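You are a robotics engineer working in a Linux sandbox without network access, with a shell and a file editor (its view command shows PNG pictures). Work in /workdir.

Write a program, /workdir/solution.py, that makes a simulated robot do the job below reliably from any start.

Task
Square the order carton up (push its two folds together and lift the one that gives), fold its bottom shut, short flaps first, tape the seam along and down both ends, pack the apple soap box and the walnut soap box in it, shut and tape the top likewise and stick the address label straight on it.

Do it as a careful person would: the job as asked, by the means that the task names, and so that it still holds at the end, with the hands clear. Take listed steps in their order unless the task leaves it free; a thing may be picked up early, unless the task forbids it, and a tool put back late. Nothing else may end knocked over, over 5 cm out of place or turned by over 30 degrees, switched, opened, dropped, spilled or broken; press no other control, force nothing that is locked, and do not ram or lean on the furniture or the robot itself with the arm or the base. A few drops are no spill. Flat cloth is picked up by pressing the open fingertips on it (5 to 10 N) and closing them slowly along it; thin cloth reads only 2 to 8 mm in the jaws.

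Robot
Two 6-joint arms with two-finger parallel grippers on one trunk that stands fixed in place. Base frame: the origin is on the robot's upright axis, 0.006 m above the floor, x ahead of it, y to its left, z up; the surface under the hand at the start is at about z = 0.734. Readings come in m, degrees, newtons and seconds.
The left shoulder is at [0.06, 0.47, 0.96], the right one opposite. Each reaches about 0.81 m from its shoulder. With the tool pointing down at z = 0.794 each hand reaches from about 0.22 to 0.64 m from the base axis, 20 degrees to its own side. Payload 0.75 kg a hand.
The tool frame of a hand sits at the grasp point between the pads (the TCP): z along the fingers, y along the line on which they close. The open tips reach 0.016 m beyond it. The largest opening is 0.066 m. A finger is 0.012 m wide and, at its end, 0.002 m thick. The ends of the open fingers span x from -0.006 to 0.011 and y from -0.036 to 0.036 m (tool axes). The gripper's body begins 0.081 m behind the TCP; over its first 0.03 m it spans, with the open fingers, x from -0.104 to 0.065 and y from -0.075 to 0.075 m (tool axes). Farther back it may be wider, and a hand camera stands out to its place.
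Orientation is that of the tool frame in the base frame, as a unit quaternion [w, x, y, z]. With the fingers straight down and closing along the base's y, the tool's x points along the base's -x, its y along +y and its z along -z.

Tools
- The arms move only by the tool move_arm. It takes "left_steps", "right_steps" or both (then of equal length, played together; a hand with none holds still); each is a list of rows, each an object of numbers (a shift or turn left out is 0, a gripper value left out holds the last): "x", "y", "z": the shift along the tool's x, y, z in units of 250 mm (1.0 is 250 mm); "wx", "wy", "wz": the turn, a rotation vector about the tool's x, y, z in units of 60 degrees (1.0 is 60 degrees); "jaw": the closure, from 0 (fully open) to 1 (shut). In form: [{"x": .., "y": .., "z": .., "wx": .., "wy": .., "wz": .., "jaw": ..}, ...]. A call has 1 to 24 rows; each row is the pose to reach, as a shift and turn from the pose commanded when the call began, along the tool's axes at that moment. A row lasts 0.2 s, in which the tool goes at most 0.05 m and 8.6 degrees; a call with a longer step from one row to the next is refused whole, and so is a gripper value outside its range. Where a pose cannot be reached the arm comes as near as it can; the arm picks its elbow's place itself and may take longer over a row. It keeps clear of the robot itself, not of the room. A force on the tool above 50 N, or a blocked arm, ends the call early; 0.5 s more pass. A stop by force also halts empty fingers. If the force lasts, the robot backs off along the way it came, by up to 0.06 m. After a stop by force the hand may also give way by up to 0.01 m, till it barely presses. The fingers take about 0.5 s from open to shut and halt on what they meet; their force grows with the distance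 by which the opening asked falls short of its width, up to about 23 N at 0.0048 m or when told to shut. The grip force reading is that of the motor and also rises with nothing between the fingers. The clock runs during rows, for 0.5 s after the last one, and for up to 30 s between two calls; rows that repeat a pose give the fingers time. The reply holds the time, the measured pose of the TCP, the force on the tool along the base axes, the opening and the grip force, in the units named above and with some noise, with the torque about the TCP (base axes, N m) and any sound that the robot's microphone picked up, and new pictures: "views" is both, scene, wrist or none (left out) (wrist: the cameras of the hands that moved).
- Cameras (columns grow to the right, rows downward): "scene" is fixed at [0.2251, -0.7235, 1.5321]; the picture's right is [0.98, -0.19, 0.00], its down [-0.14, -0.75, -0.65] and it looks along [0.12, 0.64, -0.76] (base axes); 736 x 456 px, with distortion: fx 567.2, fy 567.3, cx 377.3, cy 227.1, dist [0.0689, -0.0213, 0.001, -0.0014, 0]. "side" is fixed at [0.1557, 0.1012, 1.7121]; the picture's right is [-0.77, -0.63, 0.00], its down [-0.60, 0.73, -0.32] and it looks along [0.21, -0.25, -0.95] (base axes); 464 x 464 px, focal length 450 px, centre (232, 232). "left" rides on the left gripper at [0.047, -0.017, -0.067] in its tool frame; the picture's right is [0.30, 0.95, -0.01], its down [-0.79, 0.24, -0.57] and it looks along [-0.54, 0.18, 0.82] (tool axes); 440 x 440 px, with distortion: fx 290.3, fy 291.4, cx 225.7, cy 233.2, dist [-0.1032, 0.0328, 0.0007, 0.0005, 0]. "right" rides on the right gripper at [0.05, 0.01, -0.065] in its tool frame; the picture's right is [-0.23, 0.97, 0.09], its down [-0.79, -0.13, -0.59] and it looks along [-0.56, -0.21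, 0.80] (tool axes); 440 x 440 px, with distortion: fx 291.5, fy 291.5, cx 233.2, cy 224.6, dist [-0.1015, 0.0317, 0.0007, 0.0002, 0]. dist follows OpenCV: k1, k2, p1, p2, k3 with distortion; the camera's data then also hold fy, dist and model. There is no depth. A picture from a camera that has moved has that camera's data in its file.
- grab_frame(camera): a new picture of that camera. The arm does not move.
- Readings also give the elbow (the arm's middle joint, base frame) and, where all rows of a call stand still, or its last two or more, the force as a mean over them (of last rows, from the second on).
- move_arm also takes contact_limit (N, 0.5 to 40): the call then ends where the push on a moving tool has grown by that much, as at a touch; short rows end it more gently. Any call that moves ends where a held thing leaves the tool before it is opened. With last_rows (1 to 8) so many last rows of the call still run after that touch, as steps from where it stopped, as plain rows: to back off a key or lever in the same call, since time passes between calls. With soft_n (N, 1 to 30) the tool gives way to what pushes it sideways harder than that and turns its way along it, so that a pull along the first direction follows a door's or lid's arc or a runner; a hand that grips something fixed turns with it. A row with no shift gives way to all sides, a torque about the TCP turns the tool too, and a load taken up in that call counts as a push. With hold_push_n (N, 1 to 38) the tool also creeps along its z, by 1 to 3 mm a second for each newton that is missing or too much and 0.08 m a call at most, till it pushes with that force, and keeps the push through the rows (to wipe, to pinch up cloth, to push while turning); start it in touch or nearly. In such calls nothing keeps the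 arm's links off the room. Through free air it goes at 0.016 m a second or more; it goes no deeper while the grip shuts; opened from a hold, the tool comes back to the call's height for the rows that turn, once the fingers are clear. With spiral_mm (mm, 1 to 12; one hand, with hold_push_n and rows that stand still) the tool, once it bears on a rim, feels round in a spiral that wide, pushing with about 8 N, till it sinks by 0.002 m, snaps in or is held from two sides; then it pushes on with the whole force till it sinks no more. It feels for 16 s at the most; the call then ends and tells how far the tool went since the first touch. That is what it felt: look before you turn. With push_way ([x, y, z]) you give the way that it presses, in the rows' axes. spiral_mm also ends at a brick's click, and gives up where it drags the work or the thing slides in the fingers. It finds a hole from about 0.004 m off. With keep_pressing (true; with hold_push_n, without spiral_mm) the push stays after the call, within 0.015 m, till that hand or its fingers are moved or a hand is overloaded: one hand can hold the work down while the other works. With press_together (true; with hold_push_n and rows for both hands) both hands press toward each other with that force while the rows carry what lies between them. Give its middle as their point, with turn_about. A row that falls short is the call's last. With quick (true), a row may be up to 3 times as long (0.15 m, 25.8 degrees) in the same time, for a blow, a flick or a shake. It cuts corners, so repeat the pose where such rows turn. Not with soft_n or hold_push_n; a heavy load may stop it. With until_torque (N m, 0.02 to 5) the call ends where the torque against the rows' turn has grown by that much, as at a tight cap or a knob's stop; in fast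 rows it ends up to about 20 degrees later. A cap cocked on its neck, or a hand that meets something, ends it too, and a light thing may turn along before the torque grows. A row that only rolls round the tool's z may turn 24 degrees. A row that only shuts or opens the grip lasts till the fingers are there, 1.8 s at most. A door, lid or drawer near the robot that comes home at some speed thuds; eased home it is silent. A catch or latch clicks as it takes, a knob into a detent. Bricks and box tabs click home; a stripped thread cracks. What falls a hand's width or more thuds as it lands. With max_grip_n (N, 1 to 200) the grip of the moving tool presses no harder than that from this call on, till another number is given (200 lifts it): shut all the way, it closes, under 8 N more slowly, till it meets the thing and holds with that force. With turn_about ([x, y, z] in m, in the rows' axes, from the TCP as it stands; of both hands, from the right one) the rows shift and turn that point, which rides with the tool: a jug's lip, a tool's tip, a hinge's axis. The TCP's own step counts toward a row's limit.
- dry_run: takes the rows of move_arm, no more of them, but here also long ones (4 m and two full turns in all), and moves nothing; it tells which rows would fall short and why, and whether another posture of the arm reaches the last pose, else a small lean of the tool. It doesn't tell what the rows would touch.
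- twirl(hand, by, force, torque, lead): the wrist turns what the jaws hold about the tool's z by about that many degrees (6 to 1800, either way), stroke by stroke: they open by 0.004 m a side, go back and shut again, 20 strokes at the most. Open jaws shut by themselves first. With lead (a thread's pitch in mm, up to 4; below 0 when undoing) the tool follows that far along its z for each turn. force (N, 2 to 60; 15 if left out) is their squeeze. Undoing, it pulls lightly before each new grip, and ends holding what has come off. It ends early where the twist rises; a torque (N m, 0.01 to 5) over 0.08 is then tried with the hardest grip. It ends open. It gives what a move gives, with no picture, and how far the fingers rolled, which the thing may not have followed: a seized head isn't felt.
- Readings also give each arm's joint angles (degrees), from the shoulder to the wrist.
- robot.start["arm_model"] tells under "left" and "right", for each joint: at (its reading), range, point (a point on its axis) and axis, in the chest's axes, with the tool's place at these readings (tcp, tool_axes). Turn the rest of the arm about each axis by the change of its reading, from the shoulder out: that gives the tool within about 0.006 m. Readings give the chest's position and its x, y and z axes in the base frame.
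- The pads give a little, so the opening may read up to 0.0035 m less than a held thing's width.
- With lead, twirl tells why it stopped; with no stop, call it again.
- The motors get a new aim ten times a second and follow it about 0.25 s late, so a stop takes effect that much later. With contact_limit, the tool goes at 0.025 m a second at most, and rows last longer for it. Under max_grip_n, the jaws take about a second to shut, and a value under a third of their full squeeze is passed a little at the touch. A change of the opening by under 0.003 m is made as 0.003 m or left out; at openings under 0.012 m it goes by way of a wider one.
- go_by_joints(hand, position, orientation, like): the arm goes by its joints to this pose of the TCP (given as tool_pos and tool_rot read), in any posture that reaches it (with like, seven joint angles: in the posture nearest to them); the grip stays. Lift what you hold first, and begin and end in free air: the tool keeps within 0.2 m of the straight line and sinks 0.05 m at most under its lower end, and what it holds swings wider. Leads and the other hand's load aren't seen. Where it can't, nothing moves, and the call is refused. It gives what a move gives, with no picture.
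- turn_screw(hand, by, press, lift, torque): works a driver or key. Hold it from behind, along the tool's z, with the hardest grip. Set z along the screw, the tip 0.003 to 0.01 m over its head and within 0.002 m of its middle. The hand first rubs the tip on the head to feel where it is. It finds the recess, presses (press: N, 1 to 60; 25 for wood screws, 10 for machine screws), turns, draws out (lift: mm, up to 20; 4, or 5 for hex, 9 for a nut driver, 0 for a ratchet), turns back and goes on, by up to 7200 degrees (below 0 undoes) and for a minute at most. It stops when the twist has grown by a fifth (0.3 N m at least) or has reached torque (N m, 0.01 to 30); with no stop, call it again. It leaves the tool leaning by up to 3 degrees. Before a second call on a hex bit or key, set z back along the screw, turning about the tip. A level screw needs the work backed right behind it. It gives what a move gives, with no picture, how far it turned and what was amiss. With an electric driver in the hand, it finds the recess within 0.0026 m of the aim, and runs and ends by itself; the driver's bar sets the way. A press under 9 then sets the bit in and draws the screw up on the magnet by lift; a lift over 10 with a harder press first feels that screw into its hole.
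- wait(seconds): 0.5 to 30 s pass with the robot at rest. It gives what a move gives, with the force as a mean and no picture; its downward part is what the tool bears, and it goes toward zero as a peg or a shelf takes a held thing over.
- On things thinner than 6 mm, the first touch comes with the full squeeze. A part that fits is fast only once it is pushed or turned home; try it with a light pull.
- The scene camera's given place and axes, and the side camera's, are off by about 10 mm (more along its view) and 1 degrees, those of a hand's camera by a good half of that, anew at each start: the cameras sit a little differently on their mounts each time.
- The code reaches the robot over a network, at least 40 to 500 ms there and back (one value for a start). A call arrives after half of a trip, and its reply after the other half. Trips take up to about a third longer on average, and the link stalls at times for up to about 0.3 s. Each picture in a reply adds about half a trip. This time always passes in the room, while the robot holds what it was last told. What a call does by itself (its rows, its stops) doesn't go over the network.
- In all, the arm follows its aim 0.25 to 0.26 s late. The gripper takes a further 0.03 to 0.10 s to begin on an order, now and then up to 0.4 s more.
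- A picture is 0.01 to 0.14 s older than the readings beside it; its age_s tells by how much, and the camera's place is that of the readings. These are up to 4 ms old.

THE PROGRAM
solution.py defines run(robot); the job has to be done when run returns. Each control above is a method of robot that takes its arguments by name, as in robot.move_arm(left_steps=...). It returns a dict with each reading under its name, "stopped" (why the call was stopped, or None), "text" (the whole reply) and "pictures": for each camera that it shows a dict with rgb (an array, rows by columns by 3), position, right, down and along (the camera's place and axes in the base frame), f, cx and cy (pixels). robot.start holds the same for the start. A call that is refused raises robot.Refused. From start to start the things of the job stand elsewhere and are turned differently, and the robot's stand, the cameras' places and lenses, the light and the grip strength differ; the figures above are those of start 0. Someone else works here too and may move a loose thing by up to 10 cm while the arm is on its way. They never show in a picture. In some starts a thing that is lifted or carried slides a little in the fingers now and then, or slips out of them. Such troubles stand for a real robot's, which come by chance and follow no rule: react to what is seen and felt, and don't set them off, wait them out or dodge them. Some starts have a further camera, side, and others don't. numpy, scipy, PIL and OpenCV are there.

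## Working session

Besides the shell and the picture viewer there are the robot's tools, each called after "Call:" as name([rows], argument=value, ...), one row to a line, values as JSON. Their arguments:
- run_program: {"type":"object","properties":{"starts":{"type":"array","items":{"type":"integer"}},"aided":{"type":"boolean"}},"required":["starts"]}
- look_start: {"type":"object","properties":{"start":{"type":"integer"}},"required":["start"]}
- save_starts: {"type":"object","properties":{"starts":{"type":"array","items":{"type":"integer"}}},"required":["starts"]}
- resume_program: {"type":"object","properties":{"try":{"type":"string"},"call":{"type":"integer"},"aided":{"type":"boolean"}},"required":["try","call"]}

Start 0 reads:
clock: 0.0
left_tool_pos: [0.3384, 0.0978, 0.9813]
left_tool_rot: [-0.004, 0.002, 1.0, 0.006]
left_wrist_force: [-0.1, 0.2, 0.5]
left_ft_torque: [0.03, 0.0, 0.0]
left_finger_gap: 0.0659
left_gripper_force: 0.2
left_joint angles: [53.2, 22.5, 0.0, 73.9, 0.0, 84.6, 52.9]
left_elbow: [0.162, 0.3341, 1.2139]
right_tool_pos: [0.3702, -0.1918, 1.0277]
right_tool_rot: [-0.007, -0.003, 1.0, -0.005]
right_wrist_force: [0.2, 0.5, 0.0]
right_ft_torque: [0.05, 0.02, 0.02]
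right_finger_gap: 0.0659
right_gripper_force: 0.0
right_joint angles: [41.8, 11.9, 0.0, 80.7, 0.1, 88.3, 41.5]
right_elbow: [0.1499, -0.39, 1.241]
chest position: [0.0001, -0.0001, 0.9601]
chest axes: [[1.0, 0.0005, 0.0], [-0.0005, 1.0, 0.0], [0.0, 0.0, 1.0]]
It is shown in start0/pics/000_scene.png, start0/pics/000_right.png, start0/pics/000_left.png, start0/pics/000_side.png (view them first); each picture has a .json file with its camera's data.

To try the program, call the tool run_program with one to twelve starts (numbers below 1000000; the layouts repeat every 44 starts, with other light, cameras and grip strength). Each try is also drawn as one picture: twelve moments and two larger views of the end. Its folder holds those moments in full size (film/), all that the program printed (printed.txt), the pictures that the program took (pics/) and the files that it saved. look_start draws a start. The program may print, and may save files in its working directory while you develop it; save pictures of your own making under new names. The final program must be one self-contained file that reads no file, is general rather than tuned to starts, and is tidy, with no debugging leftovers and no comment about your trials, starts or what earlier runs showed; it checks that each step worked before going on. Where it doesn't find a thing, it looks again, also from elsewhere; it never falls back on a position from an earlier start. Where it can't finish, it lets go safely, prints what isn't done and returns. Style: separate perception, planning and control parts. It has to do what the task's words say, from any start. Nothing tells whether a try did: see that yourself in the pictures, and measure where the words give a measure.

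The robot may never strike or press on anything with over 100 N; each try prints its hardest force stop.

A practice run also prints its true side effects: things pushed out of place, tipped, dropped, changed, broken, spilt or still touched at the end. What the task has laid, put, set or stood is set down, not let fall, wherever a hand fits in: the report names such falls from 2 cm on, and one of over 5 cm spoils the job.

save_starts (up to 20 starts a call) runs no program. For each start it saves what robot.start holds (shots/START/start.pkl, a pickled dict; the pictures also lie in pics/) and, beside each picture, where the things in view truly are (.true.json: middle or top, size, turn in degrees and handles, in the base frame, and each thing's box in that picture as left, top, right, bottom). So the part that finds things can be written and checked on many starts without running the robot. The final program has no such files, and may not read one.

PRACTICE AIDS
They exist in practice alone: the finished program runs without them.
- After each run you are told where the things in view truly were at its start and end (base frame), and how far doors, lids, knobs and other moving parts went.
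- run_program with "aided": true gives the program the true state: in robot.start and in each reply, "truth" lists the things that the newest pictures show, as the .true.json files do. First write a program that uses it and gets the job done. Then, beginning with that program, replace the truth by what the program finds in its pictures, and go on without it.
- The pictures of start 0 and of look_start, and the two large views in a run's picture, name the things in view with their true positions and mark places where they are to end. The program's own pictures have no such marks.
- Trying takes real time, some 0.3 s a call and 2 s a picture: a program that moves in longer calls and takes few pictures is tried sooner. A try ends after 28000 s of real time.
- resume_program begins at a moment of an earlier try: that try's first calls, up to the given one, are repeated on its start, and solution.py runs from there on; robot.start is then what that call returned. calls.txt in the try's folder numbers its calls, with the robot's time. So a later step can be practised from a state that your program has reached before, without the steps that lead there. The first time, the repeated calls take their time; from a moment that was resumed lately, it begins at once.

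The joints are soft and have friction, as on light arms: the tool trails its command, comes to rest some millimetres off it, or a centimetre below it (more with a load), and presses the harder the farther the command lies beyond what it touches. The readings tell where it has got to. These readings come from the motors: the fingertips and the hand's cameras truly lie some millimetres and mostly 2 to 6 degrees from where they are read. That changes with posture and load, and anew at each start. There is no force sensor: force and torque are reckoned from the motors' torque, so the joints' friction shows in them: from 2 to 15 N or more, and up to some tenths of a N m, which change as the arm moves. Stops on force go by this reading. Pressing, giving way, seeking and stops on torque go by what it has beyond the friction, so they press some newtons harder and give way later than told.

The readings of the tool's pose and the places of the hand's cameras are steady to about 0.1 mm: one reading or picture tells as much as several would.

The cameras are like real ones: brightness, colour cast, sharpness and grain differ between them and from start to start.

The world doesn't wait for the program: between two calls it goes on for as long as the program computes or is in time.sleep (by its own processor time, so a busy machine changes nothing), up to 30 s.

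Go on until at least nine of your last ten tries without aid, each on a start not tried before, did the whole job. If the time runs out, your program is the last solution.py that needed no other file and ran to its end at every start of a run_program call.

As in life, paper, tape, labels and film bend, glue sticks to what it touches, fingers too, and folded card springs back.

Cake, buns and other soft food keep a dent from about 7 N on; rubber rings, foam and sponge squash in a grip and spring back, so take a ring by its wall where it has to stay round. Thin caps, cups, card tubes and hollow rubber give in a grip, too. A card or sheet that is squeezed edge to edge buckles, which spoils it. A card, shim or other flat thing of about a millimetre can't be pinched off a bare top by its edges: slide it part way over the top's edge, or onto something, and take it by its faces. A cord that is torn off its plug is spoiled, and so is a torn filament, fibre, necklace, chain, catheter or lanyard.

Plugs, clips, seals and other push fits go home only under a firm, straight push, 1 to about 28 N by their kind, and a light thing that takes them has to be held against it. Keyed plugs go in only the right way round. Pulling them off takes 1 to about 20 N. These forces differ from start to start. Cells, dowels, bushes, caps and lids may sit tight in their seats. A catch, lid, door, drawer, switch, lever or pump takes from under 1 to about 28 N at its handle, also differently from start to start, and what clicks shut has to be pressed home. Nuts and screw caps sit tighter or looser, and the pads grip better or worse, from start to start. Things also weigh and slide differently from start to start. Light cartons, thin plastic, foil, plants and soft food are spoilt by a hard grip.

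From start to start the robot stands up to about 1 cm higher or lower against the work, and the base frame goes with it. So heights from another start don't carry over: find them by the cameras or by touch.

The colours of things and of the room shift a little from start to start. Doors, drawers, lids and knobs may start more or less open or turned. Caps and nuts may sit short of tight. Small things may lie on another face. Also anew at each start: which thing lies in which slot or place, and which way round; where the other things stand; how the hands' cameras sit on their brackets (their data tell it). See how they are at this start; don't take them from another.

```bash
cd /workdir; ls -laR . | head -60; nproc; free -g; python3 -c "import cv2, numpy, scipy; print(cv2.__version__, numpy.__version__, scipy.__version__)"; for f in start0/pics/*.json; do echo $f; cat $f; echo; done
```

```text
.:
total 16
drwxr-xr-x  4 agent agent 4096 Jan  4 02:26 .
drwxr-xr-x 22 root  root  4096 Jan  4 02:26 ..
drwxr-xr-x  2 agent agent 4096 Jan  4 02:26 pics
drwxr-xr-x  3 agent agent 4096 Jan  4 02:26 start0

./pics:
total 8
drwxr-xr-x 2 agent agent 4096 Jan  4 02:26 .
drwxr-xr-x 4 agent agent 4096 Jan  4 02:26 ..

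./start0:
total 12
drwxr-xr-x 3 agent agent 4096 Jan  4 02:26 .
drwxr-xr-x 4 agent agent 4096 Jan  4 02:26 ..
drwxr-xr-x 2 agent agent 4096 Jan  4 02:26 pics

./start0/pics:
total 1400
drwxr-xr-x 2 agent agent   4096 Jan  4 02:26 .
drwxr-xr-x 3 agent agent   4096 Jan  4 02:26 ..
-rw-r--r-- 1 agent agent    273 Jan  1  1970 000_left.json
-rw-r--r-- 1 agent agent 255172 Jan  1  1970 000_left.png
-rw-r--r-- 1 agent agent    278 Jan  1  1970 000_right.json
-rw-r--r-- 1 agent agent 277325 Jan  1  1970 000_right.png
-rw-r--r-- 1 agent agent    274 Jan  1  1970 000_scene.json
-rw-r--r-- 1 agent agent 533908 Jan  1  1970 000_scene.png
-rw-r--r-- 1 agent agent    199 Jan  1  1970 000_side.json
-rw-r--r-- 1 agent agent 335376 Jan  1  1970 000_side.png
2
               total        used        free      shared  buff/cache   available
Mem:               3           0           3           0           0           3
Swap:              0           0           0
4.12.0 2.3.5 1.16.1
start0/pics/000_left.json
{"position": [0.2921, 0.0819, 1.0489], "right": [-0.2982, 0.954, 0.0295], "down": [0.7946, 0.2309, 0.5615], "along": [0.5289, 0.1909, -0.827], "f": 290.3, "cx": 225.7, "cy": 233.2, "fy": 291.4, "dist": [-0.1032, 0.0328, 0.0007, 0.0005, 0], "model": "radial", "age_s": 0.13}
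start0/pics/000_right.json
{"position": [0.3219, -0.1812, 1.0946], "right": [0.2199, 0.9697, -0.1068], "down": [0.8026, -0.1177, 0.5849], "along": [0.5546, -0.2144, -0.804], "f": 291.5, "cx": 233.2, "cy": 224.6, "fy": 291.5, "dist": [-0.1015, 0.0317, 0.0007, 0.0002, 0], "model": "radial", "age_s": 0.118}
start0/pics/000_scene.json
{"position": [0.2251, -0.7235, 1.5321], "right": [0.9818, -0.19, 0.0], "down": [-0.1444, -0.746, -0.6501], "along": [0.1235, 0.6382, -0.7599], "f": 567.2, "cx": 377.3, "cy": 227.1, "fy": 567.3, "dist": [0.0689, -0.0213, 0.001, -0.0014, 0], "model": "radial", "age_s": 0.129}
start0/pics/000_side.json
{"position": [0.1557, 0.1012, 1.7121], "right": [-0.7737, -0.6336, 0.0], "down": [-0.5992, 0.7317, -0.3249], "along": [0.2059, -0.2514, -0.9457], "f": 450.0, "cx": 232.0, "cy": 232.0, "age_s": 0.112}
```

View /workdir/start0/pics/000_scene.png

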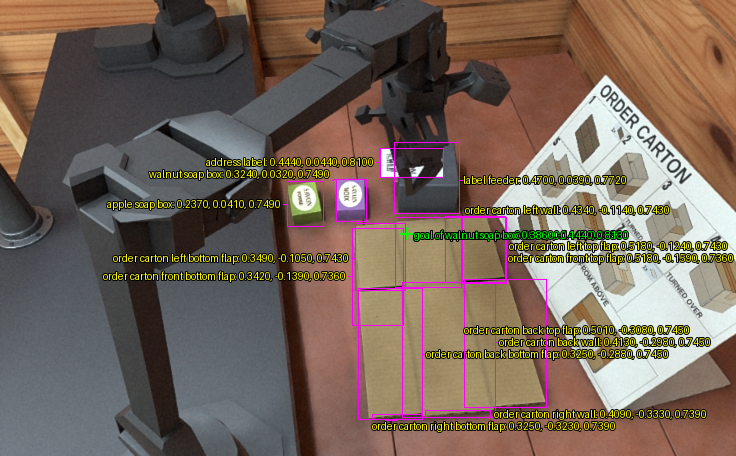

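View /workdir/start0/pics/000_side.png

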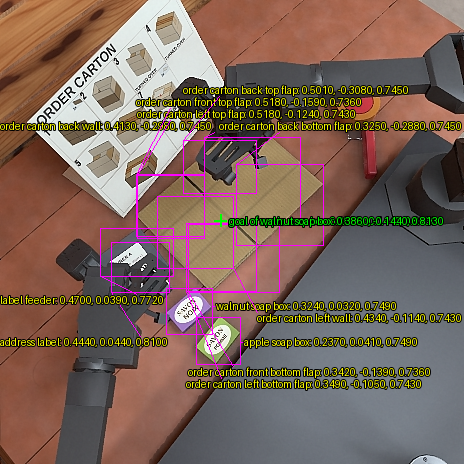

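View /workdir/start0/pics/000_left.png

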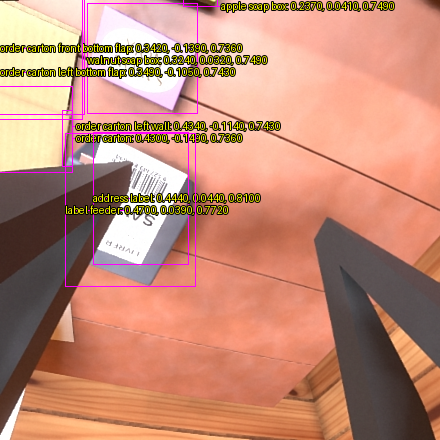

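View /workdir/start0/pics/000_right.png

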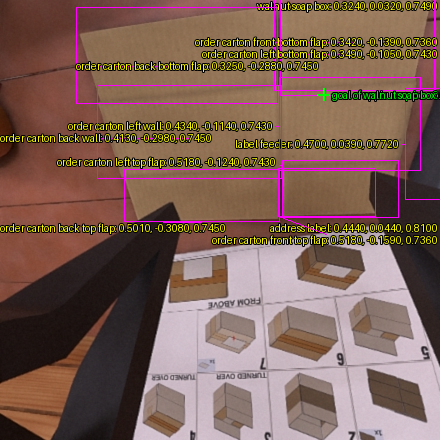

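Call:
save_starts(starts=[0,1,2,3,4,5,6,7,8,9,10,11,12,13,14,15,16,17,18,19])

```text
shots/0: start.pkl, pics/000_scene.true.json, pics/000_right.true.json, pics/000_left.true.json, pics/000_side.true.json
shots/1: start.pkl, pics/000_scene.true.json, pics/000_right.true.json, pics/000_left.true.json, pics/000_side.true.json
shots/2: start.pkl, pics/000_scene.true.json, pics/000_right.true.json, pics/000_left.true.json, pics/000_side.true.json
shots/3: start.pkl, pics/000_scene.true.json, pics/000_right.true.json, pics/000_left.true.json, pics/000_side.true.json
shots/4: start.pkl, pics/000_scene.true.json, pics/000_right.true.json, pics/000_left.true.json, pics/000_side.true.json
shots/5: start.pkl, pics/000_scene.true.json, pics/000_right.true.json, pics/000_left.true.json, pics/000_side.true.json
shots/6: start.pkl, pics/000_scene.true.json, pics/000_right.true.json, pics/000_left.true.json, pics/000_side.true.json
shots/7: start.pkl, pics/000_scene.true.json, pics/000_right.true.json, pics/000_left.true.json, pics/000_side.true.json
shots/8: start.pkl, pics/000_scene.true.json, pics/000_right.true.json, pics/000_left.true.json, pics/000_side.true.json
shots/9: start.pkl, pics/000_scene.true.json, pics/000_right.true.json, pics/000_left.true.json, pics/000_side.true.json
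shots/10: start.pkl, pics/000_scene.true.json, pics/000_right.true.json, pics/000_left.true.json, pics/000_side.true.json
shots/11: start.pkl, pics/000_scene.true.json, pics/000_right.true.json, pics/000_left.true.json, pics/000_side.true.json
shots/12: start.pkl, pics/000_scene.true.json, pics/000_right.true.json, pics/000_left.true.json, pics/000_side.true.json
shots/13: start.pkl, pics/000_scene.true.json, pics/000_right.true.json, pics/000_left.true.json, pics/000_side.true.json
shots/14: start.pkl, pics/000_scene.true.json, pics/000_right.true.json, pics/000_left.true.json, pics/000_side.true.json
shots/15: start.pkl, pics/000_scene.true.json, pics/000_right.true.json, pics/000_left.true.json, pics/000_side.true.json
shots/16: start.pkl, pics/000_scene.true.json, pics/000_right.true.json, pics/000_left.true.json, pics/000_side.true.json
shots/17: start.pkl, pics/000_scene.true.json, pics/000_right.true.json, pics/000_left.true.json, pics/000_side.true.json
shots/18: start.pkl, pics/000_scene.true.json, pics/000_right.true.json, pics/000_left.true.json, pics/000_side.true.json
shots/19: start.pkl, pics/000_scene.true.json, pics/000_right.true.json, pics/000_left.true.json, pics/000_side.true.json
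```

```bash
cd /workdir; ls -la shots/0 shots/0/pics; cat shots/0/pics/000_side.true.json; echo; python3 -c "
import pickle
d=pickle.load(open('shots/0/start.pkl','rb'))
for k,v in d.items():
    if k=='pictures':
        for c,p in v.items(): print(c,{a:(b if a!='rgb' else b.shape) for a,b in p.items()})
    else: print(k,v)
"
```

```text
shots/0:
total 2768
drwxr-xr-x  3 agent agent    4096 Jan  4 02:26 .
drwxr-xr-x 22 agent agent    4096 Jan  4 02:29 ..
drwxr-xr-x  2 agent agent    4096 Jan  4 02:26 pics
-rw-r--r--  1 agent agent 2819742 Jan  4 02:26 start.pkl

shots/0/pics:
total 1384
drwxr-xr-x 2 agent agent   4096 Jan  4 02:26 .
drwxr-xr-x 3 agent agent   4096 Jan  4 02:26 ..
-rw-r--r-- 1 agent agent    273 Jan  1  1970 000_left.json
-rw-r--r-- 1 agent agent 252708 Jan  1  1970 000_left.png
-rw-r--r-- 1 agent agent   3239 Jan  1  1970 000_left.true.json
-rw-r--r-- 1 agent agent    278 Jan  1  1970 000_right.json
-rw-r--r-- 1 agent agent 264642 Jan  1  1970 000_right.png
-rw-r--r-- 1 agent agent   3332 Jan  1  1970 000_right.true.json
-rw-r--r-- 1 agent agent    274 Jan  1  1970 000_scene.json
-rw-r--r-- 1 agent agent 531738 Jan  1  1970 000_scene.png
-rw-r--r-- 1 agent agent   3430 Jan  1  1970 000_scene.true.json
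-rw-r--r-- 1 agent agent    199 Jan  1  1970 000_side.json
-rw-r--r-- 1 agent agent 323577 Jan  1  1970 000_side.png
-rw-r--r-- 1 agent agent   3372 Jan  1  1970 000_side.true.json
{"time_s": 0.0, "things": [{"name": "order carton", "centre": [0.43, -0.149, 0.736], "size": [0.22, 0.101, 0.004], "yaw": -96.0, "tilt": 0, "foot_top_z": [0.734, 0.738]}, {"name": "apple soap box", "centre": [0.237, 0.041, 0.749], "size": [0.08, 0.054, 0.03], "yaw": -89.0, "tilt": 0, "foot_top_z": [0.734, 0.764], "box": [196, 317, 240, 364]}, {"name": "order carton inside", "top": [0.386, -0.144, 0.813], "size": [0.208, 0.138], "yaw": -96.0}, {"name": "walnut soap box", "centre": [0.324, 0.032, 0.749], "size": [0.08, 0.054, 0.03], "yaw": -99.0, "tilt": 0, "foot_top_z": [0.734, 0.764], "box": [166, 288, 212, 334]}, {"name": "address label", "centre": [0.444, 0.044, 0.81], "size": [0.076, 0.114, 0.0], "yaw": -102.0, "tilt": 0, "foot_top_z": [0.809, 0.81], "box": [111, 242, 169, 292]}, {"name": "label feeder", "centre": [0.47, 0.039, 0.772], "size": [0.12, 0.118, 0.075], "yaw": -102.0, "tilt": 0, "foot_top_z": [0.734, 0.809], "box": [100, 228, 173, 276]}, {"name": "order carton front bottom flap", "centre": [0.342, -0.139, 0.736], "handles": [[0.316, -0.1, 0.736]], "moves": "turns", "axis": [0.11, 0.99, 0.0], "pivot": [0.38, -0.144, 0.736], "now": 0.0, "shut_open": [90.0, 0.0], "box": [188, 224, 279, 292]}, {"name": "order carton left bottom flap", "centre": [0.349, -0.105, 0.743], "handles": [[0.317, -0.125, 0.744]], "moves": "turns", "axis": [-0.11, -0.99, 0.03], "pivot": [0.387, -0.109, 0.743], "now": 0.0, "shut_open": [90.0, 0.0], "box": [186, 223, 256, 291]}, {"name": "order carton back bottom flap", "centre": [0.325, -0.288, 0.745], "handles": [[0.291, -0.32, 0.745]], "moves": "turns", "axis":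 [-0.11, -0.99, 0.0], "pivot": [0.363, -0.292, 0.745], "now": 0.0, "shut_open": [90.0, 0.0], "box": [236, 164, 323, 245]}, {"name": "order carton left wall", "centre": [0.434, -0.114, 0.743], "moves": "turns", "axis": [-0.99, 0.11, 0.0], "pivot": [0.425, -0.189, 0.744], "now": 2.0, "shut_open": [90.0, 0.0], "box": [157, 196, 233, 268]}, {"name": "order carton back wall", "centre": [0.413, -0.298, 0.745], "moves": "turns", "axis": [-0.99, 0.11, 0.0], "pivot": [0.401, -0.407, 0.743], "now": 178.0, "shut_open": [90.0, 0.0], "box": [204, 137, 300, 224]}, {"name": "order carton right bottom flap", "centre": [0.325, -0.323, 0.739], "handles": [[0.298, -0.296, 0.738]], "moves": "turns", "axis": [0.11, 0.99, -0.03], "pivot": [0.363, -0.328, 0.739], "now": -0.0, "shut_open": [90.0, 0.0]}, {"name": "order carton right wall", "centre": [0.409, -0.333, 0.739], "moves": "turns", "axis": [-0.99, 0.11, 0.0], "pivot": [0.417, -0.259, 0.738], "now": 2.0, "shut_open": [90.0, 0.0]}, {"name": "order carton left top flap", "centre": [0.518, -0.124, 0.743], "handles": [[0.548, -0.127, 0.743]], "moves": "turns", "axis": [0.11, 0.99, -0.03], "pivot": [0.48, -0.12, 0.743], "now": 0.0, "shut_open": [90.0, 0.0], "box": [137, 175, 204, 238]}, {"name": "order carton front top flap", "centre": [0.518, -0.159, 0.736], "handles": [[0.548, -0.163, 0.736]], "moves": "turns", "axis": [-0.11, -0.99, 0.0], "pivot": [0.48, -0.155, 0.736], "now": 0.0, "shut_open": [90.0, 0.0], "box": [136, 174, 204, 236]}, {"name": "order carton back top flap", "centre": [0.501, -0.308, 0.745], "handles": [[0.531, -0.312, 0.745]], "moves": "turns", "axis": [0.11, 0.99, 0.0], "pivot": [0.463, -0.304, 0.745], "now": 0.0, "shut_open": [90.0, 0.0], "box": [183, 140, 256, 193]}]}
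stopped None
text clock: 0.0
left_tool_pos: [0.3384, 0.0978, 0.9813]
left_tool_rot: [-0.004, 0.002, 1.0, 0.006]
left_wrist_force: [-0.1, 0.2, 0.5]
left_ft_torque: [0.03, 0.0, 0.0]
left_finger_gap: 0.0659
left_gripper_force: 0.2
left_joint angles: [53.2, 22.5, 0.0, 73.9, 0.0, 84.6, 52.9]
left_elbow: [0.162, 0.3341, 1.2139]
right_tool_pos: [0.3702, -0.1918, 1.0277]
right_tool_rot: [-0.007, -0.003, 1.0, -0.005]
right_wrist_force: [0.2, 0.5, 0.0]
right_ft_torque: [0.05, 0.02, 0.02]
right_finger_gap: 0.0659
right_gripper_force: 0.0
right_joint angles: [41.8, 11.9, 0.0, 80.7, 0.1, 88.3, 41.5]
right_elbow: [0.1499, -0.39, 1.241]
chest position: [0.0001, -0.0001, 0.9601]
chest axes: [[1.0, 0.0005, 0.0], [-0.0005, 1.0, 0.0], [0.0, 0.0, 1.0]]
clock 0.0
left_tool_pos [0.3384, 0.0978, 0.9813]
left_tool_rot [-0.004, 0.002, 1.0, 0.006]
left_wrist_force [-0.1, 0.2, 0.5]
left_ft_torque [0.03, 0.0, 0.0]
left_finger_gap 0.0659
left_gripper_force 0.2
left_joint angles [53.2, 22.5, 0.0, 73.9, 0.0, 84.6, 52.9]
left_elbow [0.162, 0.3341, 1.2139]
right_tool_pos [0.3702, -0.1918, 1.0277]
right_tool_rot [-0.007, -0.003, 1.0, -0.005]
right_wrist_force [0.2, 0.5, 0.0]
right_ft_torque [0.05, 0.02, 0.02]
right_finger_gap 0.0659
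right_gripper_force 0.0
right_joint angles [41.8, 11.9, 0.0, 80.7, 0.1, 88.3, 41.5]
right_elbow [0.1499, -0.39, 1.241]
chest position [0.0001, -0.0001, 0.9601]
chest axes [[1.0, 0.0005, 0.0], [-0.0005, 1.0, 0.0], [0.0, 0.0, 1.0]]
scene {'position': array([ 0.2251, -0.7235,  1.5321]), 'right': array([ 0.9818, -0.19  ,  0.    ]), 'down': array([-0.1444, -0.746 , -0.6501]), 'along': array([ 0.1235,  0.6382, -0.7599]), 'f': 567.2, 'cx': 377.3, 'cy': 227.1, 'fy': 567.3, 'dist': array([ 0.0689, -0.0213,  0.001 , -0.0014,  0.    ]), 'model': 'radial', 'age_s': 0.129, 'rgb': (456, 736, 3)}
right {'position': array([ 0.3219, -0.1812,  1.0946]), 'right': array([ 0.2199,  0.9697, -0.1068]), 'down': array([ 0.8026, -0.1177,  0.5849]), 'along': array([ 0.5546, -0.2144, -0.804 ]), 'f': 291.5, 'cx': 233.2, 'cy': 224.6, 'fy': 291.5, 'dist': array([-0.1015,  0.0317,  0.0007,  0.0002,  0.    ]), 'model': 'radial', 'age_s': 0.118, 'rgb': (440, 440, 3)}
left {'position': array([0.2921, 0.0819, 1.0489]), 'right': array([-0.2982,  0.954 ,  0.0295]), 'down': array([0.7946, 0.2309, 0.5615]), 'along': array([ 0.5289,  0.1909, -0.827 ]), 'f': 290.3, 'cx': 225.7, 'cy': 233.2, 'fy': 291.4, 'dist': array([-0.1032,  0.0328,  0.0007,  0.0005,  0.    ]), 'model': 'radial', 'age_s': 0.13, 'rgb': (440, 440, 3)}
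side {'position': array([0.1557, 0.1012, 1.7121]), 'right': array([-0.7737, -0.6336,  0.    ]), 'down': array([-0.5992,  0.7317, -0.3249]), 'along': array([ 0.2059, -0.2514, -0.9457]), 'f': 450.0, 'cx': 232.0, 'cy': 232.0, 'age_s': 0.112, 'rgb': (464, 464, 3)}
arm_model {'left': {'at': [53.2, 22.51, 0.0, 73.86, 0.03, 84.57, 52.92], 'range': [[-175.0, 175.0], [-104.0, 70.0], [0.0, 0.0], [2.0, 178.0], [-175.0, 175.0], [-105.0, 126.0], [-175.0, 175.0]], 'point': [[0.06, 0.47, -0.0481], [0.06, 0.47, 0.0], [0.06, 0.47, 0.0], [0.1617, 0.334, 0.2544], [0.2808, 0.1748, 0.2322], [0.3403, 0.0953, 0.2211], [0.3393, 0.0966, 0.1163]], 'axis': [[0.0, 0.0, -1.0], [0.8007, 0.599, 0.0], [0.0, 0.0, 0.0], [0.8007, 0.599, 0.0], [-0.5953, 0.7958, 0.1109], [0.8007, 0.5991, -0.0005], [0.0102, -0.0128, 0.9999]], 'slides': [False, False, False, False, False, False, False], 'tcp': [0.3384, 0.0978, 0.0214], 'tool_axes': [[-0.9999, 0.004, 0.0095], [0.0041, 0.9999, 0.0128], [-0.0094, 0.0128, -0.9999]]}, 'right': {'at': [41.83, 11.89, 0.0, 80.74, 0.11, 88.34, 41.52], 'range': [[-175.0, 175.0], [-104.0, 70.0], [0.0, 0.0], [2.0, 178.0], [-175.0, 175.0], [-105.0, 126.0], [-175.0, 175.0]], 'point': [[0.06, -0.47, -0.048], [0.06, -0.47, 0.0], [0.06, -0.47, 0.0], [0.1495, -0.3899, 0.2813], [0.2984, -0.2567, 0.2721], [0.3728, -0.19, 0.2675], [0.3713, -0.1911, 0.1628]], 'axis': [[0.0, 0.0, 1.0], [-0.6669, 0.7451, 0.0], [0.0, 0.0, 0.0], [-0.6669, 0.7451, 0.0], [0.7443, 0.6662, -0.0459], [-0.6669, 0.7452, 0.0019], [-0.0139, -0.0099, -0.9999]], 'slides': [False, False, False, False, False, False, False], 'tcp': [0.3701, -0.192, 0.0678], 'tool_axes': [[-0.9999, -0.0045, 0.0132], [-0.0046, 0.9999, -0.0098], [-0.0132, -0.0099, -0.9999]]}}
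```

```bash
cd /workdir; python3 -c "
import json,glob
for s in range(20):
    th={}
    for f in glob.glob(f'shots/{s}/pics/*.true.json'):
        for t in json.load(open(f))['things']: th[t['name']]=t
    print('==',s)
    for n,t in th.items():
        if 'flap' in n and s>1: continue
        if 'wall' in n and s>1: continue
        print('  ',n,{k:v for k,v in t.items() if k not in('name','box','tilt')})
"
python3 -c "
from PIL import Image
W=Image.new('RGB',(736*3,456*3))
for s in range(9):
    W.paste(Image.open(f'/workdir/shots/{s}/pics/000_scene.png'),(736*(s%3),456*(s//3)))
W.save('/workdir/pics/m0.png')
W=Image.new('RGB',(464*4,464*3))
for s in range(12):
    W.paste(Image.open(f'/workdir/shots/{s}/pics/000_side.png'),(464*(s%4),464*(s//4)))
W.save('/workdir/pics/m1.png')
"
```

```text
== 0
   order carton {'centre': [0.43, -0.149, 0.736], 'size': [0.22, 0.101, 0.004], 'yaw': -96.0, 'foot_top_z': [0.734, 0.738]}
   apple soap box {'centre': [0.237, 0.041, 0.749], 'size': [0.08, 0.054, 0.03], 'yaw': -89.0, 'foot_top_z': [0.734, 0.764]}
   order carton inside {'top': [0.386, -0.144, 0.813], 'size': [0.208, 0.138], 'yaw': -96.0}
   walnut soap box {'centre': [0.324, 0.032, 0.749], 'size': [0.08, 0.054, 0.03], 'yaw': -99.0, 'foot_top_z': [0.734, 0.764]}
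   address label {'centre': [0.444, 0.044, 0.81], 'size': [0.076, 0.114, 0.0], 'yaw': -102.0, 'foot_top_z': [0.809, 0.81]}
   label feeder {'centre': [0.47, 0.039, 0.772], 'size': [0.12, 0.118, 0.075], 'yaw': -102.0, 'foot_top_z': [0.734, 0.809]}
   order carton front bottom flap {'centre': [0.342, -0.139, 0.736], 'handles': [[0.316, -0.1, 0.736]], 'moves': 'turns', 'axis': [0.11, 0.99, 0.0], 'pivot': [0.38, -0.144, 0.736], 'now': 0.0, 'shut_open': [90.0, 0.0]}
   order carton left bottom flap {'centre': [0.349, -0.105, 0.743], 'handles': [[0.317, -0.125, 0.744]], 'moves': 'turns', 'axis': [-0.11, -0.99, 0.03], 'pivot': [0.387, -0.109, 0.743], 'now': 0.0, 'shut_open': [90.0, 0.0]}
   order carton back bottom flap {'centre': [0.325, -0.288, 0.745], 'handles': [[0.291, -0.32, 0.745]], 'moves': 'turns', 'axis': [-0.11, -0.99, 0.0], 'pivot': [0.363, -0.292, 0.745], 'now': 0.0, 'shut_open': [90.0, 0.0]}
   order carton left wall {'centre': [0.434, -0.114, 0.743], 'moves': 'turns', 'axis': [-0.99, 0.11, 0.0], 'pivot': [0.425, -0.189, 0.744], 'now': 2.0, 'shut_open': [90.0, 0.0]}
   order carton back wall {'centre': [0.413, -0.298, 0.745], 'moves': 'turns', 'axis': [-0.99, 0.11, 0.0], 'pivot': [0.401, -0.407, 0.743], 'now': 178.0, 'shut_open': [90.0, 0.0]}
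   order carton right bottom flap {'centre': [0.325, -0.323, 0.739], 'handles': [[0.298, -0.296, 0.738]], 'moves': 'turns', 'axis': [0.11, 0.99, -0.03], 'pivot': [0.363, -0.328, 0.739], 'now': -0.0, 'shut_open': [90.0, 0.0]}
   order carton right wall {'centre': [0.409, -0.333, 0.739], 'moves': 'turns', 'axis': [-0.99, 0.11, 0.0], 'pivot': [0.417, -0.259, 0.738], 'now': 2.0, 'shut_open': [90.0, 0.0]}
   order carton left top flap {'centre': [0.518, -0.124, 0.743], 'handles': [[0.548, -0.127, 0.743]], 'moves': 'turns', 'axis': [0.11, 0.99, -0.03], 'pivot': [0.48, -0.12, 0.743], 'now': 0.0, 'shut_open': [90.0, 0.0]}
   order carton front top flap {'centre': [0.518, -0.159, 0.736], 'handles': [[0.548, -0.163, 0.736]], 'moves': 'turns', 'axis': [-0.11, -0.99, 0.0], 'pivot': [0.48, -0.155, 0.736], 'now': 0.0, 'shut_open': [90.0, 0.0]}
   order carton back top flap {'centre': [0.501, -0.308, 0.745], 'handles': [[0.531, -0.312, 0.745]], 'moves': 'turns', 'axis': [0.11, 0.99, 0.0], 'pivot': [0.463, -0.304, 0.745], 'now': 0.0, 'shut_open': [90.0, 0.0]}
== 1
   order carton {'centre': [0.388, -0.271, 0.732], 'size': [0.22, 0.101, 0.004], 'yaw': -81.0, 'foot_top_z': [0.73, 0.734]}
   apple soap box {'centre': [0.37, -0.017, 0.745], 'size': [0.08, 0.054, 0.03], 'yaw': 113.0, 'foot_top_z': [0.73, 0.76]}
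   order carton inside {'top': [0.344, -0.278, 0.809], 'size': [0.208, 0.138], 'yaw': -81.0}
   walnut soap box {'centre': [0.532, 0.147, 0.745], 'size': [0.08, 0.054, 0.03], 'yaw': -14.0, 'foot_top_z': [0.73, 0.76]}
   address label {'centre': [0.585, -0.018, 0.805], 'size': [0.076, 0.114, 0.0], 'yaw': -75.0, 'foot_top_z': [0.805, 0.806]}
   order carton left wall {'centre': [0.383, -0.237, 0.739], 'moves': 'turns', 'axis': [-0.99, -0.15, 0.0], 'pivot': [0.394, -0.311, 0.739], 'now': 2.0, 'shut_open': [90.0, 0.0]}
   order carton left top flap {'centre': [0.467, -0.224, 0.739], 'handles': [[0.497, -0.219, 0.739]], 'moves': 'turns', 'axis': [-0.15, 0.99, -0.03], 'pivot': [0.429, -0.23, 0.739], 'now': 0.0, 'shut_open': [90.0, 0.0]}
   order carton front top flap {'centre': [0.476, -0.258, 0.732], 'handles': [[0.506, -0.254, 0.732]], 'moves': 'turns', 'axis': [0.15, -0.99, 0.0], 'pivot': [0.438, -0.264, 0.732], 'now': 0.0, 'shut_open': [90.0, 0.0]}
   order carton left bottom flap {'centre': [0.299, -0.249, 0.739], 'handles': [[0.273, -0.277, 0.739]], 'moves': 'turns', 'axis': [0.15, -0.99, 0.03], 'pivot': [0.337, -0.244, 0.739], 'now': 0.0, 'shut_open': [90.0, 0.0]}
   order carton back wall {'centre': [0.411, -0.419, 0.741], 'moves': 'turns', 'axis': [-0.99, -0.15, 0.0], 'pivot': [0.427, -0.528, 0.739], 'now': 178.0, 'shut_open': [90.0, 0.0]}
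   order carton front bottom flap {'centre': [0.301, -0.285, 0.732], 'handles': [[0.266, -0.254, 0.732]], 'moves': 'turns', 'axis': [-0.15, 0.99, 0.0], 'pivot': [0.338, -0.279, 0.732], 'now': 0.0, 'shut_open': [90.0, 0.0]}
   order carton back top flap {'centre': [0.499, -0.406, 0.741], 'handles': [[0.528, -0.402, 0.741]], 'moves': 'turns', 'axis': [-0.15, 0.99, 0.0], 'pivot': [0.461, -0.412, 0.741], 'now': 0.0, 'shut_open': [90.0, 0.0]}
   order carton back bottom flap {'centre': [0.323, -0.433, 0.741], 'handles': [[0.299, -0.472, 0.741]], 'moves': 'turns', 'axis': [0.15, -0.99, 0.0], 'pivot': [0.361, -0.427, 0.741], 'now': 0.0, 'shut_open': [90.0, 0.0]}
   order carton right wall {'centre': [0.416, -0.454, 0.735], 'moves': 'turns', 'axis': [-0.99, -0.15, 0.0], 'pivot': [0.405, -0.38, 0.734], 'now': 2.0, 'shut_open': [90.0, 0.0]}
   order carton right top flap {'centre': [0.5, -0.442, 0.735], 'handles': [[0.529, -0.437, 0.735]], 'moves': 'turns', 'axis': [0.15, -0.99, 0.03], 'pivot': [0.462, -0.447, 0.735], 'now': -0.0, 'shut_open': [90.0, 0.0]}
   label feeder {'centre': [0.61, -0.011, 0.768], 'size': [0.12, 0.118, 0.075], 'yaw': -75.0, 'foot_top_z': [0.73, 0.805]}
== 2
   order carton {'centre': [0.387, -0.109, 0.741], 'size': [0.22, 0.101, 0.004], 'yaw': -83.0, 'foot_top_z': [0.739, 0.742]}
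   apple soap box {'centre': [0.309, 0.267, 0.754], 'size': [0.08, 0.054, 0.03], 'yaw': -171.0, 'foot_top_z': [0.739, 0.769]}
   order carton inside {'top': [0.343, -0.114, 0.817], 'size': [0.208, 0.138], 'yaw': -83.0}
   walnut soap box {'centre': [0.249, 0.131, 0.754], 'size': [0.08, 0.054, 0.03], 'yaw': 173.0, 'foot_top_z': [0.739, 0.769]}
   address label {'centre': [0.539, 0.149, 0.814], 'size': [0.076, 0.114, 0.0], 'yaw': -124.0, 'foot_top_z': [0.813, 0.815]}
   label feeder {'centre': [0.56, 0.135, 0.776], 'size': [0.12, 0.118, 0.075], 'yaw': -124.0, 'foot_top_z': [0.739, 0.814]}
== 3
   order carton {'centre': [0.403, -0.085, 0.739], 'size': [0.22, 0.101, 0.004], 'yaw': -82.0, 'foot_top_z': [0.737, 0.741]}
   apple soap box {'centre': [0.366, 0.352, 0.752], 'size': [0.08, 0.054, 0.03], 'yaw': -157.0, 'foot_top_z': [0.737, 0.767]}
   order carton inside {'top': [0.359, -0.091, 0.816], 'size': [0.208, 0.138], 'yaw': -82.0}
   walnut soap box {'centre': [0.364, 0.217, 0.752], 'size': [0.08, 0.054, 0.03], 'yaw': 119.0, 'foot_top_z': [0.737, 0.767]}
   address label {'centre': [0.533, 0.14, 0.813], 'size': [0.076, 0.114, 0.0], 'yaw': -75.0, 'foot_top_z': [0.812, 0.813]}
   label feeder {'centre': [0.558, 0.146, 0.775], 'size': [0.12, 0.118, 0.075], 'yaw': -75.0, 'foot_top_z': [0.737, 0.812]}
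== 4
   order carton {'centre': [0.444, -0.098, 0.743], 'size': [0.22, 0.101, 0.004], 'yaw': -96.0, 'foot_top_z': [0.741, 0.745]}
   apple soap box {'centre': [0.364, 0.225, 0.756], 'size': [0.08, 0.054, 0.03], 'yaw': -89.0, 'foot_top_z': [0.741, 0.771]}
   order carton inside {'top': [0.399, -0.094, 0.82], 'size': [0.208, 0.138], 'yaw': -96.0}
   walnut soap box {'centre': [0.363, 0.118, 0.756], 'size': [0.08, 0.054, 0.03], 'yaw': -19.0, 'foot_top_z': [0.741, 0.771]}
   address label {'centre': [0.542, 0.126, 0.816], 'size': [0.076, 0.114, 0.0], 'yaw': -69.0, 'foot_top_z': [0.816, 0.817]}
== 5
   order carton {'centre': [0.353, -0.108, 0.736], 'size': [0.22, 0.101, 0.004], 'yaw': -81.0, 'foot_top_z': [0.734, 0.737]}
   apple soap box {'centre': [0.256, 0.023, 0.749], 'size': [0.08, 0.054, 0.03], 'yaw': -175.0, 'foot_top_z': [0.734, 0.764]}
   order carton inside {'top': [0.309, -0.114, 0.812], 'size': [0.208, 0.138], 'yaw': -81.0}
   walnut soap box {'centre': [0.271, 0.278, 0.749], 'size': [0.08, 0.054, 0.03], 'yaw': -24.0, 'foot_top_z': [0.734, 0.764]}
   address label {'centre': [0.446, 0.16, 0.809], 'size': [0.076, 0.114, 0.0], 'yaw': -87.0, 'foot_top_z': [0.808, 0.81]}
   label feeder {'centre': [0.472, 0.161, 0.771], 'size': [0.12, 0.118, 0.075], 'yaw': -87.0, 'foot_top_z': [0.734, 0.809]}
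   carton leaflet {'centre': [0.709, -0.186, 0.866], 'size': [0.42, 0.193, 0.265], 'yaw': -87.0, 'foot_top_z': [0.734, 0.999]}
   red tape gun {'centre': [0.387, -0.478, 0.763], 'size': [0.307, 0.125, 0.058], 'yaw': 54.0, 'foot_top_z': [0.734, 0.792], 'handles': [[0.346, -0.564, 0.763]]}
== 6
   order carton {'centre': [0.386, -0.133, 0.744], 'size': [0.22, 0.101, 0.004], 'yaw': -97.0, 'foot_top_z': [0.742, 0.745]}
   apple soap box {'centre': [0.368, 0.043, 0.757], 'size': [0.08, 0.054, 0.03], 'yaw': -89.0, 'foot_top_z': [0.742, 0.772]}
   order carton inside {'top': [0.342, -0.127, 0.82], 'size': [0.208, 0.138], 'yaw': -97.0}
   walnut soap box {'centre': [0.308, 0.154, 0.757], 'size': [0.08, 0.054, 0.03], 'yaw': 71.0, 'foot_top_z': [0.742, 0.772]}
   address label {'centre': [0.511, 0.099, 0.817], 'size': [0.076, 0.114, 0.0], 'yaw': -94.0, 'foot_top_z': [0.816, 0.818]}
   label feeder {'centre': [0.537, 0.097, 0.779], 'size': [0.12, 0.118, 0.075], 'yaw': -94.0, 'foot_top_z': [0.742, 0.817]}
== 7
   order carton {'centre': [0.35, -0.126, 0.75], 'size': [0.22, 0.101, 0.004], 'yaw': -96.0, 'foot_top_z': [0.748, 0.751]}
   apple soap box {'centre': [0.344, 0.073, 0.763], 'size': [0.08, 0.054, 0.03], 'yaw': 140.0, 'foot_top_z': [0.748, 0.778]}
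   order carton inside {'top': [0.306, -0.121, 0.826], 'size': [0.208, 0.138], 'yaw': -96.0}
   walnut soap box {'centre': [0.335, 0.181, 0.763], 'size': [0.08, 0.054, 0.03], 'yaw': 104.0, 'foot_top_z': [0.748, 0.778]}
   address label {'centre': [0.511, 0.066, 0.823], 'size': [0.076, 0.114, 0.0], 'yaw': -55.0, 'foot_top_z': [0.822, 0.824]}
   label feeder {'centre': [0.532, 0.081, 0.785], 'size': [0.12, 0.118, 0.075], 'yaw': -55.0, 'foot_top_z': [0.748, 0.823]}
== 8
   order carton {'centre': [0.473, -0.081, 0.743], 'size': [0.22, 0.101, 0.004], 'yaw': -113.0, 'foot_top_z': [0.741, 0.744]}
   apple soap box {'centre': [0.316, 0.341, 0.756], 'size': [0.08, 0.054, 0.03], 'yaw': 160.0, 'foot_top_z': [0.741, 0.771]}
   order carton inside {'top': [0.433, -0.064, 0.819], 'size': [0.208, 0.138], 'yaw': -113.0}
   walnut soap box {'centre': [0.444, 0.149, 0.756], 'size': [0.08, 0.054, 0.03], 'yaw': 106.0, 'foot_top_z': [0.741, 0.771]}
   address label {'centre': [0.638, 0.167, 0.816], 'size': [0.076, 0.114, 0.0], 'yaw': -87.0, 'foot_top_z': [0.815, 0.817]}
== 9
   order carton {'centre': [0.3, -0.119, 0.746], 'size': [0.22, 0.101, 0.004], 'yaw': -89.0, 'foot_top_z': [0.744, 0.747]}
   apple soap box {'centre': [0.318, 0.194, 0.759], 'size': [0.08, 0.054, 0.03], 'yaw': -1.0, 'foot_top_z': [0.744, 0.774]}
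   order carton inside {'top': [0.255, -0.119, 0.822], 'size': [0.208, 0.138], 'yaw': -89.0}
   walnut soap box {'centre': [0.387, 0.096, 0.759], 'size': [0.08, 0.054, 0.03], 'yaw': -13.0, 'foot_top_z': [0.744, 0.774]}
   address label {'centre': [0.518, 0.086, 0.819], 'size': [0.076, 0.114, 0.0], 'yaw': -118.0, 'foot_top_z': [0.818, 0.82]}
   label feeder {'centre': [0.541, 0.073, 0.781], 'size': [0.12, 0.118, 0.075], 'yaw': -118.0, 'foot_top_z': [0.744, 0.819]}
== 10
   order carton {'centre': [0.397, -0.128, 0.745], 'size': [0.22, 0.101, 0.004], 'yaw': -81.0, 'foot_top_z': [0.743, 0.747]}
   apple soap box {'centre': [0.311, 0.205, 0.758], 'size': [0.08, 0.054, 0.03], 'yaw': 55.0, 'foot_top_z': [0.743, 0.773]}
   order carton inside {'top': [0.352, -0.135, 0.822], 'size': [0.208, 0.138], 'yaw': -81.0}
   walnut soap box {'centre': [0.279, 0.048, 0.758], 'size': [0.08, 0.054, 0.03], 'yaw': -10.0, 'foot_top_z': [0.743, 0.773]}
   address label {'centre': [0.508, 0.094, 0.819], 'size': [0.076, 0.114, 0.0], 'yaw': -114.0, 'foot_top_z': [0.818, 0.819]}
   label feeder {'centre': [0.532, 0.084, 0.781], 'size': [0.12, 0.118, 0.075], 'yaw': -114.0, 'foot_top_z': [0.743, 0.818]}
== 11
   order carton {'centre': [0.363, -0.004, 0.738], 'size': [0.22, 0.101, 0.004], 'yaw': -84.0, 'foot_top_z': [0.736, 0.739]}
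   apple soap box {'centre': [0.301, 0.303, 0.751], 'size': [0.08, 0.054, 0.03], 'yaw': -150.0, 'foot_top_z': [0.736, 0.766]}
   order carton inside {'top': [0.319, -0.009, 0.814], 'size': [0.208, 0.138], 'yaw': -84.0}
   walnut soap box {'centre': [0.36, 0.153, 0.751], 'size': [0.08, 0.054, 0.03], 'yaw': -86.0, 'foot_top_z': [0.736, 0.766]}
   address label {'centre': [0.46, 0.245, 0.811], 'size': [0.076, 0.114, 0.0], 'yaw': -86.0, 'foot_top_z': [0.81, 0.812]}
   label feeder {'centre': [0.486, 0.247, 0.773], 'size': [0.12, 0.118, 0.075], 'yaw': -86.0, 'foot_top_z': [0.736, 0.811]}
== 12
   order carton {'centre': [0.419, -0.273, 0.732], 'size': [0.22, 0.101, 0.004], 'yaw': -76.0, 'foot_top_z': [0.73, 0.733]}
   apple soap box {'centre': [0.407, 0.004, 0.745], 'size': [0.08, 0.054, 0.03], 'yaw': 90.0, 'foot_top_z': [0.73, 0.76]}
   order carton inside {'top': [0.376, -0.283, 0.808], 'size': [0.208, 0.138], 'yaw': -76.0}
   walnut soap box {'centre': [0.506, 0.127, 0.745], 'size': [0.08, 0.054, 0.03], 'yaw': -142.0, 'foot_top_z': [0.73, 0.76]}
   address label {'centre': [0.602, 0.031, 0.805], 'size': [0.076, 0.114, 0.0], 'yaw': -81.0, 'foot_top_z': [0.804, 0.806]}
   red tape gun {'centre': [0.433, -0.607, 0.759], 'size': [0.307, 0.125, 0.058], 'yaw': -27.0, 'foot_top_z': [0.73, 0.788], 'handles': [[0.342, -0.579, 0.759]]}
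   carton leaflet {'centre': [0.744, -0.47, 0.863], 'size': [0.42, 0.193, 0.265], 'yaw': -88.0, 'foot_top_z': [0.73, 0.995]}
   label feeder {'centre': [0.628, 0.035, 0.767], 'size': [0.12, 0.118, 0.075], 'yaw': -81.0, 'foot_top_z': [0.73, 0.805]}
== 13
   order carton {'centre': [0.421, -0.025, 0.745], 'size': [0.22, 0.101, 0.004], 'yaw': -93.0, 'foot_top_z': [0.743, 0.747]}
   apple soap box {'centre': [0.358, 0.151, 0.758], 'size': [0.08, 0.054, 0.03], 'yaw': -104.0, 'foot_top_z': [0.743, 0.773]}
   order carton inside {'top': [0.376, -0.022, 0.822], 'size': [0.208, 0.138], 'yaw': -93.0}
   walnut soap box {'centre': [0.443, 0.287, 0.758], 'size': [0.08, 0.054, 0.03], 'yaw': 45.0, 'foot_top_z': [0.743, 0.773]}
   address label {'centre': [0.583, 0.276, 0.819], 'size': [0.076, 0.114, 0.0], 'yaw': -97.0, 'foot_top_z': [0.818, 0.819]}
   label feeder {'centre': [0.609, 0.273, 0.781], 'size': [0.12, 0.118, 0.075], 'yaw': -97.0, 'foot_top_z': [0.743, 0.818]}
== 14
   order carton {'centre': [0.32, -0.17, 0.736], 'size': [0.22, 0.101, 0.004], 'yaw': -76.0, 'foot_top_z': [0.734, 0.738]}
   apple soap box {'centre': [0.3, 0.13, 0.749], 'size': [0.08, 0.054, 0.03], 'yaw': -56.0, 'foot_top_z': [0.734, 0.764]}
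   order carton inside {'top': [0.276, -0.18, 0.813], 'size': [0.208, 0.138], 'yaw': -76.0}
   walnut soap box {'centre': [0.396, 0.015, 0.749], 'size': [0.08, 0.054, 0.03], 'yaw': -173.0, 'foot_top_z': [0.734, 0.764]}
   address label {'centre': [0.553, -0.005, 0.809], 'size': [0.076, 0.114, 0.0], 'yaw': -83.0, 'foot_top_z': [0.809, 0.81]}
== 15
   order carton {'centre': [0.42, -0.177, 0.749], 'size': [0.22, 0.101, 0.004], 'yaw': -99.0, 'foot_top_z': [0.747, 0.75]}
   apple soap box {'centre': [0.241, 0.066, 0.762], 'size': [0.08, 0.054, 0.03], 'yaw': -174.0, 'foot_top_z': [0.747, 0.777]}
   order carton inside {'top': [0.376, -0.17, 0.825], 'size': [0.208, 0.138], 'yaw': -99.0}
   walnut soap box {'centre': [0.462, 0.032, 0.762], 'size': [0.08, 0.054, 0.03], 'yaw': -177.0, 'foot_top_z': [0.747, 0.777]}
   address label {'centre': [0.457, 0.184, 0.822], 'size': [0.076, 0.114, 0.0], 'yaw': -95.0, 'foot_top_z': [0.821, 0.823]}
   label feeder {'centre': [0.483, 0.182, 0.784], 'size': [0.12, 0.118, 0.075], 'yaw': -95.0, 'foot_top_z': [0.747, 0.822]}
== 16
   order carton {'centre': [0.352, -0.201, 0.735], 'size': [0.22, 0.101, 0.004], 'yaw': -92.0, 'foot_top_z': [0.733, 0.736]}
   apple soap box {'centre': [0.32, 0.165, 0.748], 'size': [0.08, 0.054, 0.03], 'yaw': -146.0, 'foot_top_z': [0.733, 0.763]}
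   order carton inside {'top': [0.308, -0.2, 0.811], 'size': [0.208, 0.138], 'yaw': -92.0}
   walnut soap box {'centre': [0.348, -0.006, 0.748], 'size': [0.08, 0.054, 0.03], 'yaw': 31.0, 'foot_top_z': [0.733, 0.763]}
   address label {'centre': [0.535, 0.058, 0.808], 'size': [0.076, 0.114, 0.0], 'yaw': -100.0, 'foot_top_z': [0.807, 0.809]}
   label feeder {'centre': [0.561, 0.054, 0.77], 'size': [0.12, 0.118, 0.075], 'yaw': -100.0, 'foot_top_z': [0.733, 0.808]}
== 17
   order carton {'centre': [0.428, -0.178, 0.739], 'size': [0.22, 0.101, 0.004], 'yaw': -93.0, 'foot_top_z': [0.737, 0.74]}
   apple soap box {'centre': [0.444, -0.005, 0.752], 'size': [0.08, 0.054, 0.03], 'yaw': -174.0, 'foot_top_z': [0.737, 0.767]}
   order carton inside {'top': [0.383, -0.176, 0.815], 'size': [0.208, 0.138], 'yaw': -93.0}
   walnut soap box {'centre': [0.404, 0.181, 0.752], 'size': [0.08, 0.054, 0.03], 'yaw': -25.0, 'foot_top_z': [0.737, 0.767]}
   address label {'centre': [0.583, 0.079, 0.812], 'size': [0.076, 0.114, 0.0], 'yaw': -94.0, 'foot_top_z': [0.811, 0.813]}
== 18
   order carton {'centre': [0.282, -0.131, 0.742], 'size': [0.22, 0.101, 0.004], 'yaw': -73.0, 'foot_top_z': [0.74, 0.744]}
   apple soap box {'centre': [0.24, 0.169, 0.755], 'size': [0.08, 0.054, 0.03], 'yaw': -157.0, 'foot_top_z': [0.74, 0.77]}
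   order carton inside {'top': [0.24, -0.144, 0.819], 'size': [0.208, 0.138], 'yaw': -73.0}
   walnut soap box {'centre': [0.337, 0.15, 0.755], 'size': [0.08, 0.054, 0.03], 'yaw': 108.0, 'foot_top_z': [0.74, 0.77]}
   address label {'centre': [0.47, 0.073, 0.816], 'size': [0.076, 0.114, 0.0], 'yaw': -66.0, 'foot_top_z': [0.815, 0.816]}
   label feeder {'centre': [0.494, 0.083, 0.778], 'size': [0.12, 0.118, 0.075], 'yaw': -66.0, 'foot_top_z': [0.74, 0.815]}
== 19
   order carton {'centre': [0.421, -0.115, 0.733], 'size': [0.22, 0.101, 0.004], 'yaw': -71.0, 'foot_top_z': [0.731, 0.735]}
   apple soap box {'centre': [0.374, 0.269, 0.746], 'size': [0.08, 0.054, 0.03], 'yaw': -87.0, 'foot_top_z': [0.731, 0.761]}
   order carton inside {'top': [0.379, -0.13, 0.81], 'size': [0.208, 0.138], 'yaw': -71.0}
   walnut soap box {'centre': [0.372, 0.069, 0.746], 'size': [0.08, 0.054, 0.03], 'yaw': -80.0, 'foot_top_z': [0.731, 0.761]}
   address label {'centre': [0.484, 0.128, 0.806], 'size': [0.076, 0.114, 0.0], 'yaw': -99.0, 'foot_top_z': [0.806, 0.807]}
   label feeder {'centre': [0.509, 0.124, 0.769], 'size': [0.12, 0.118, 0.075], 'yaw': -99.0, 'foot_top_z': [0.731, 0.806]}
   carton leaflet {'centre': [0.809, -0.079, 0.864], 'size': [0.42, 0.193, 0.265], 'yaw': -102.0, 'foot_top_z': [0.731, 0.997]}
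```

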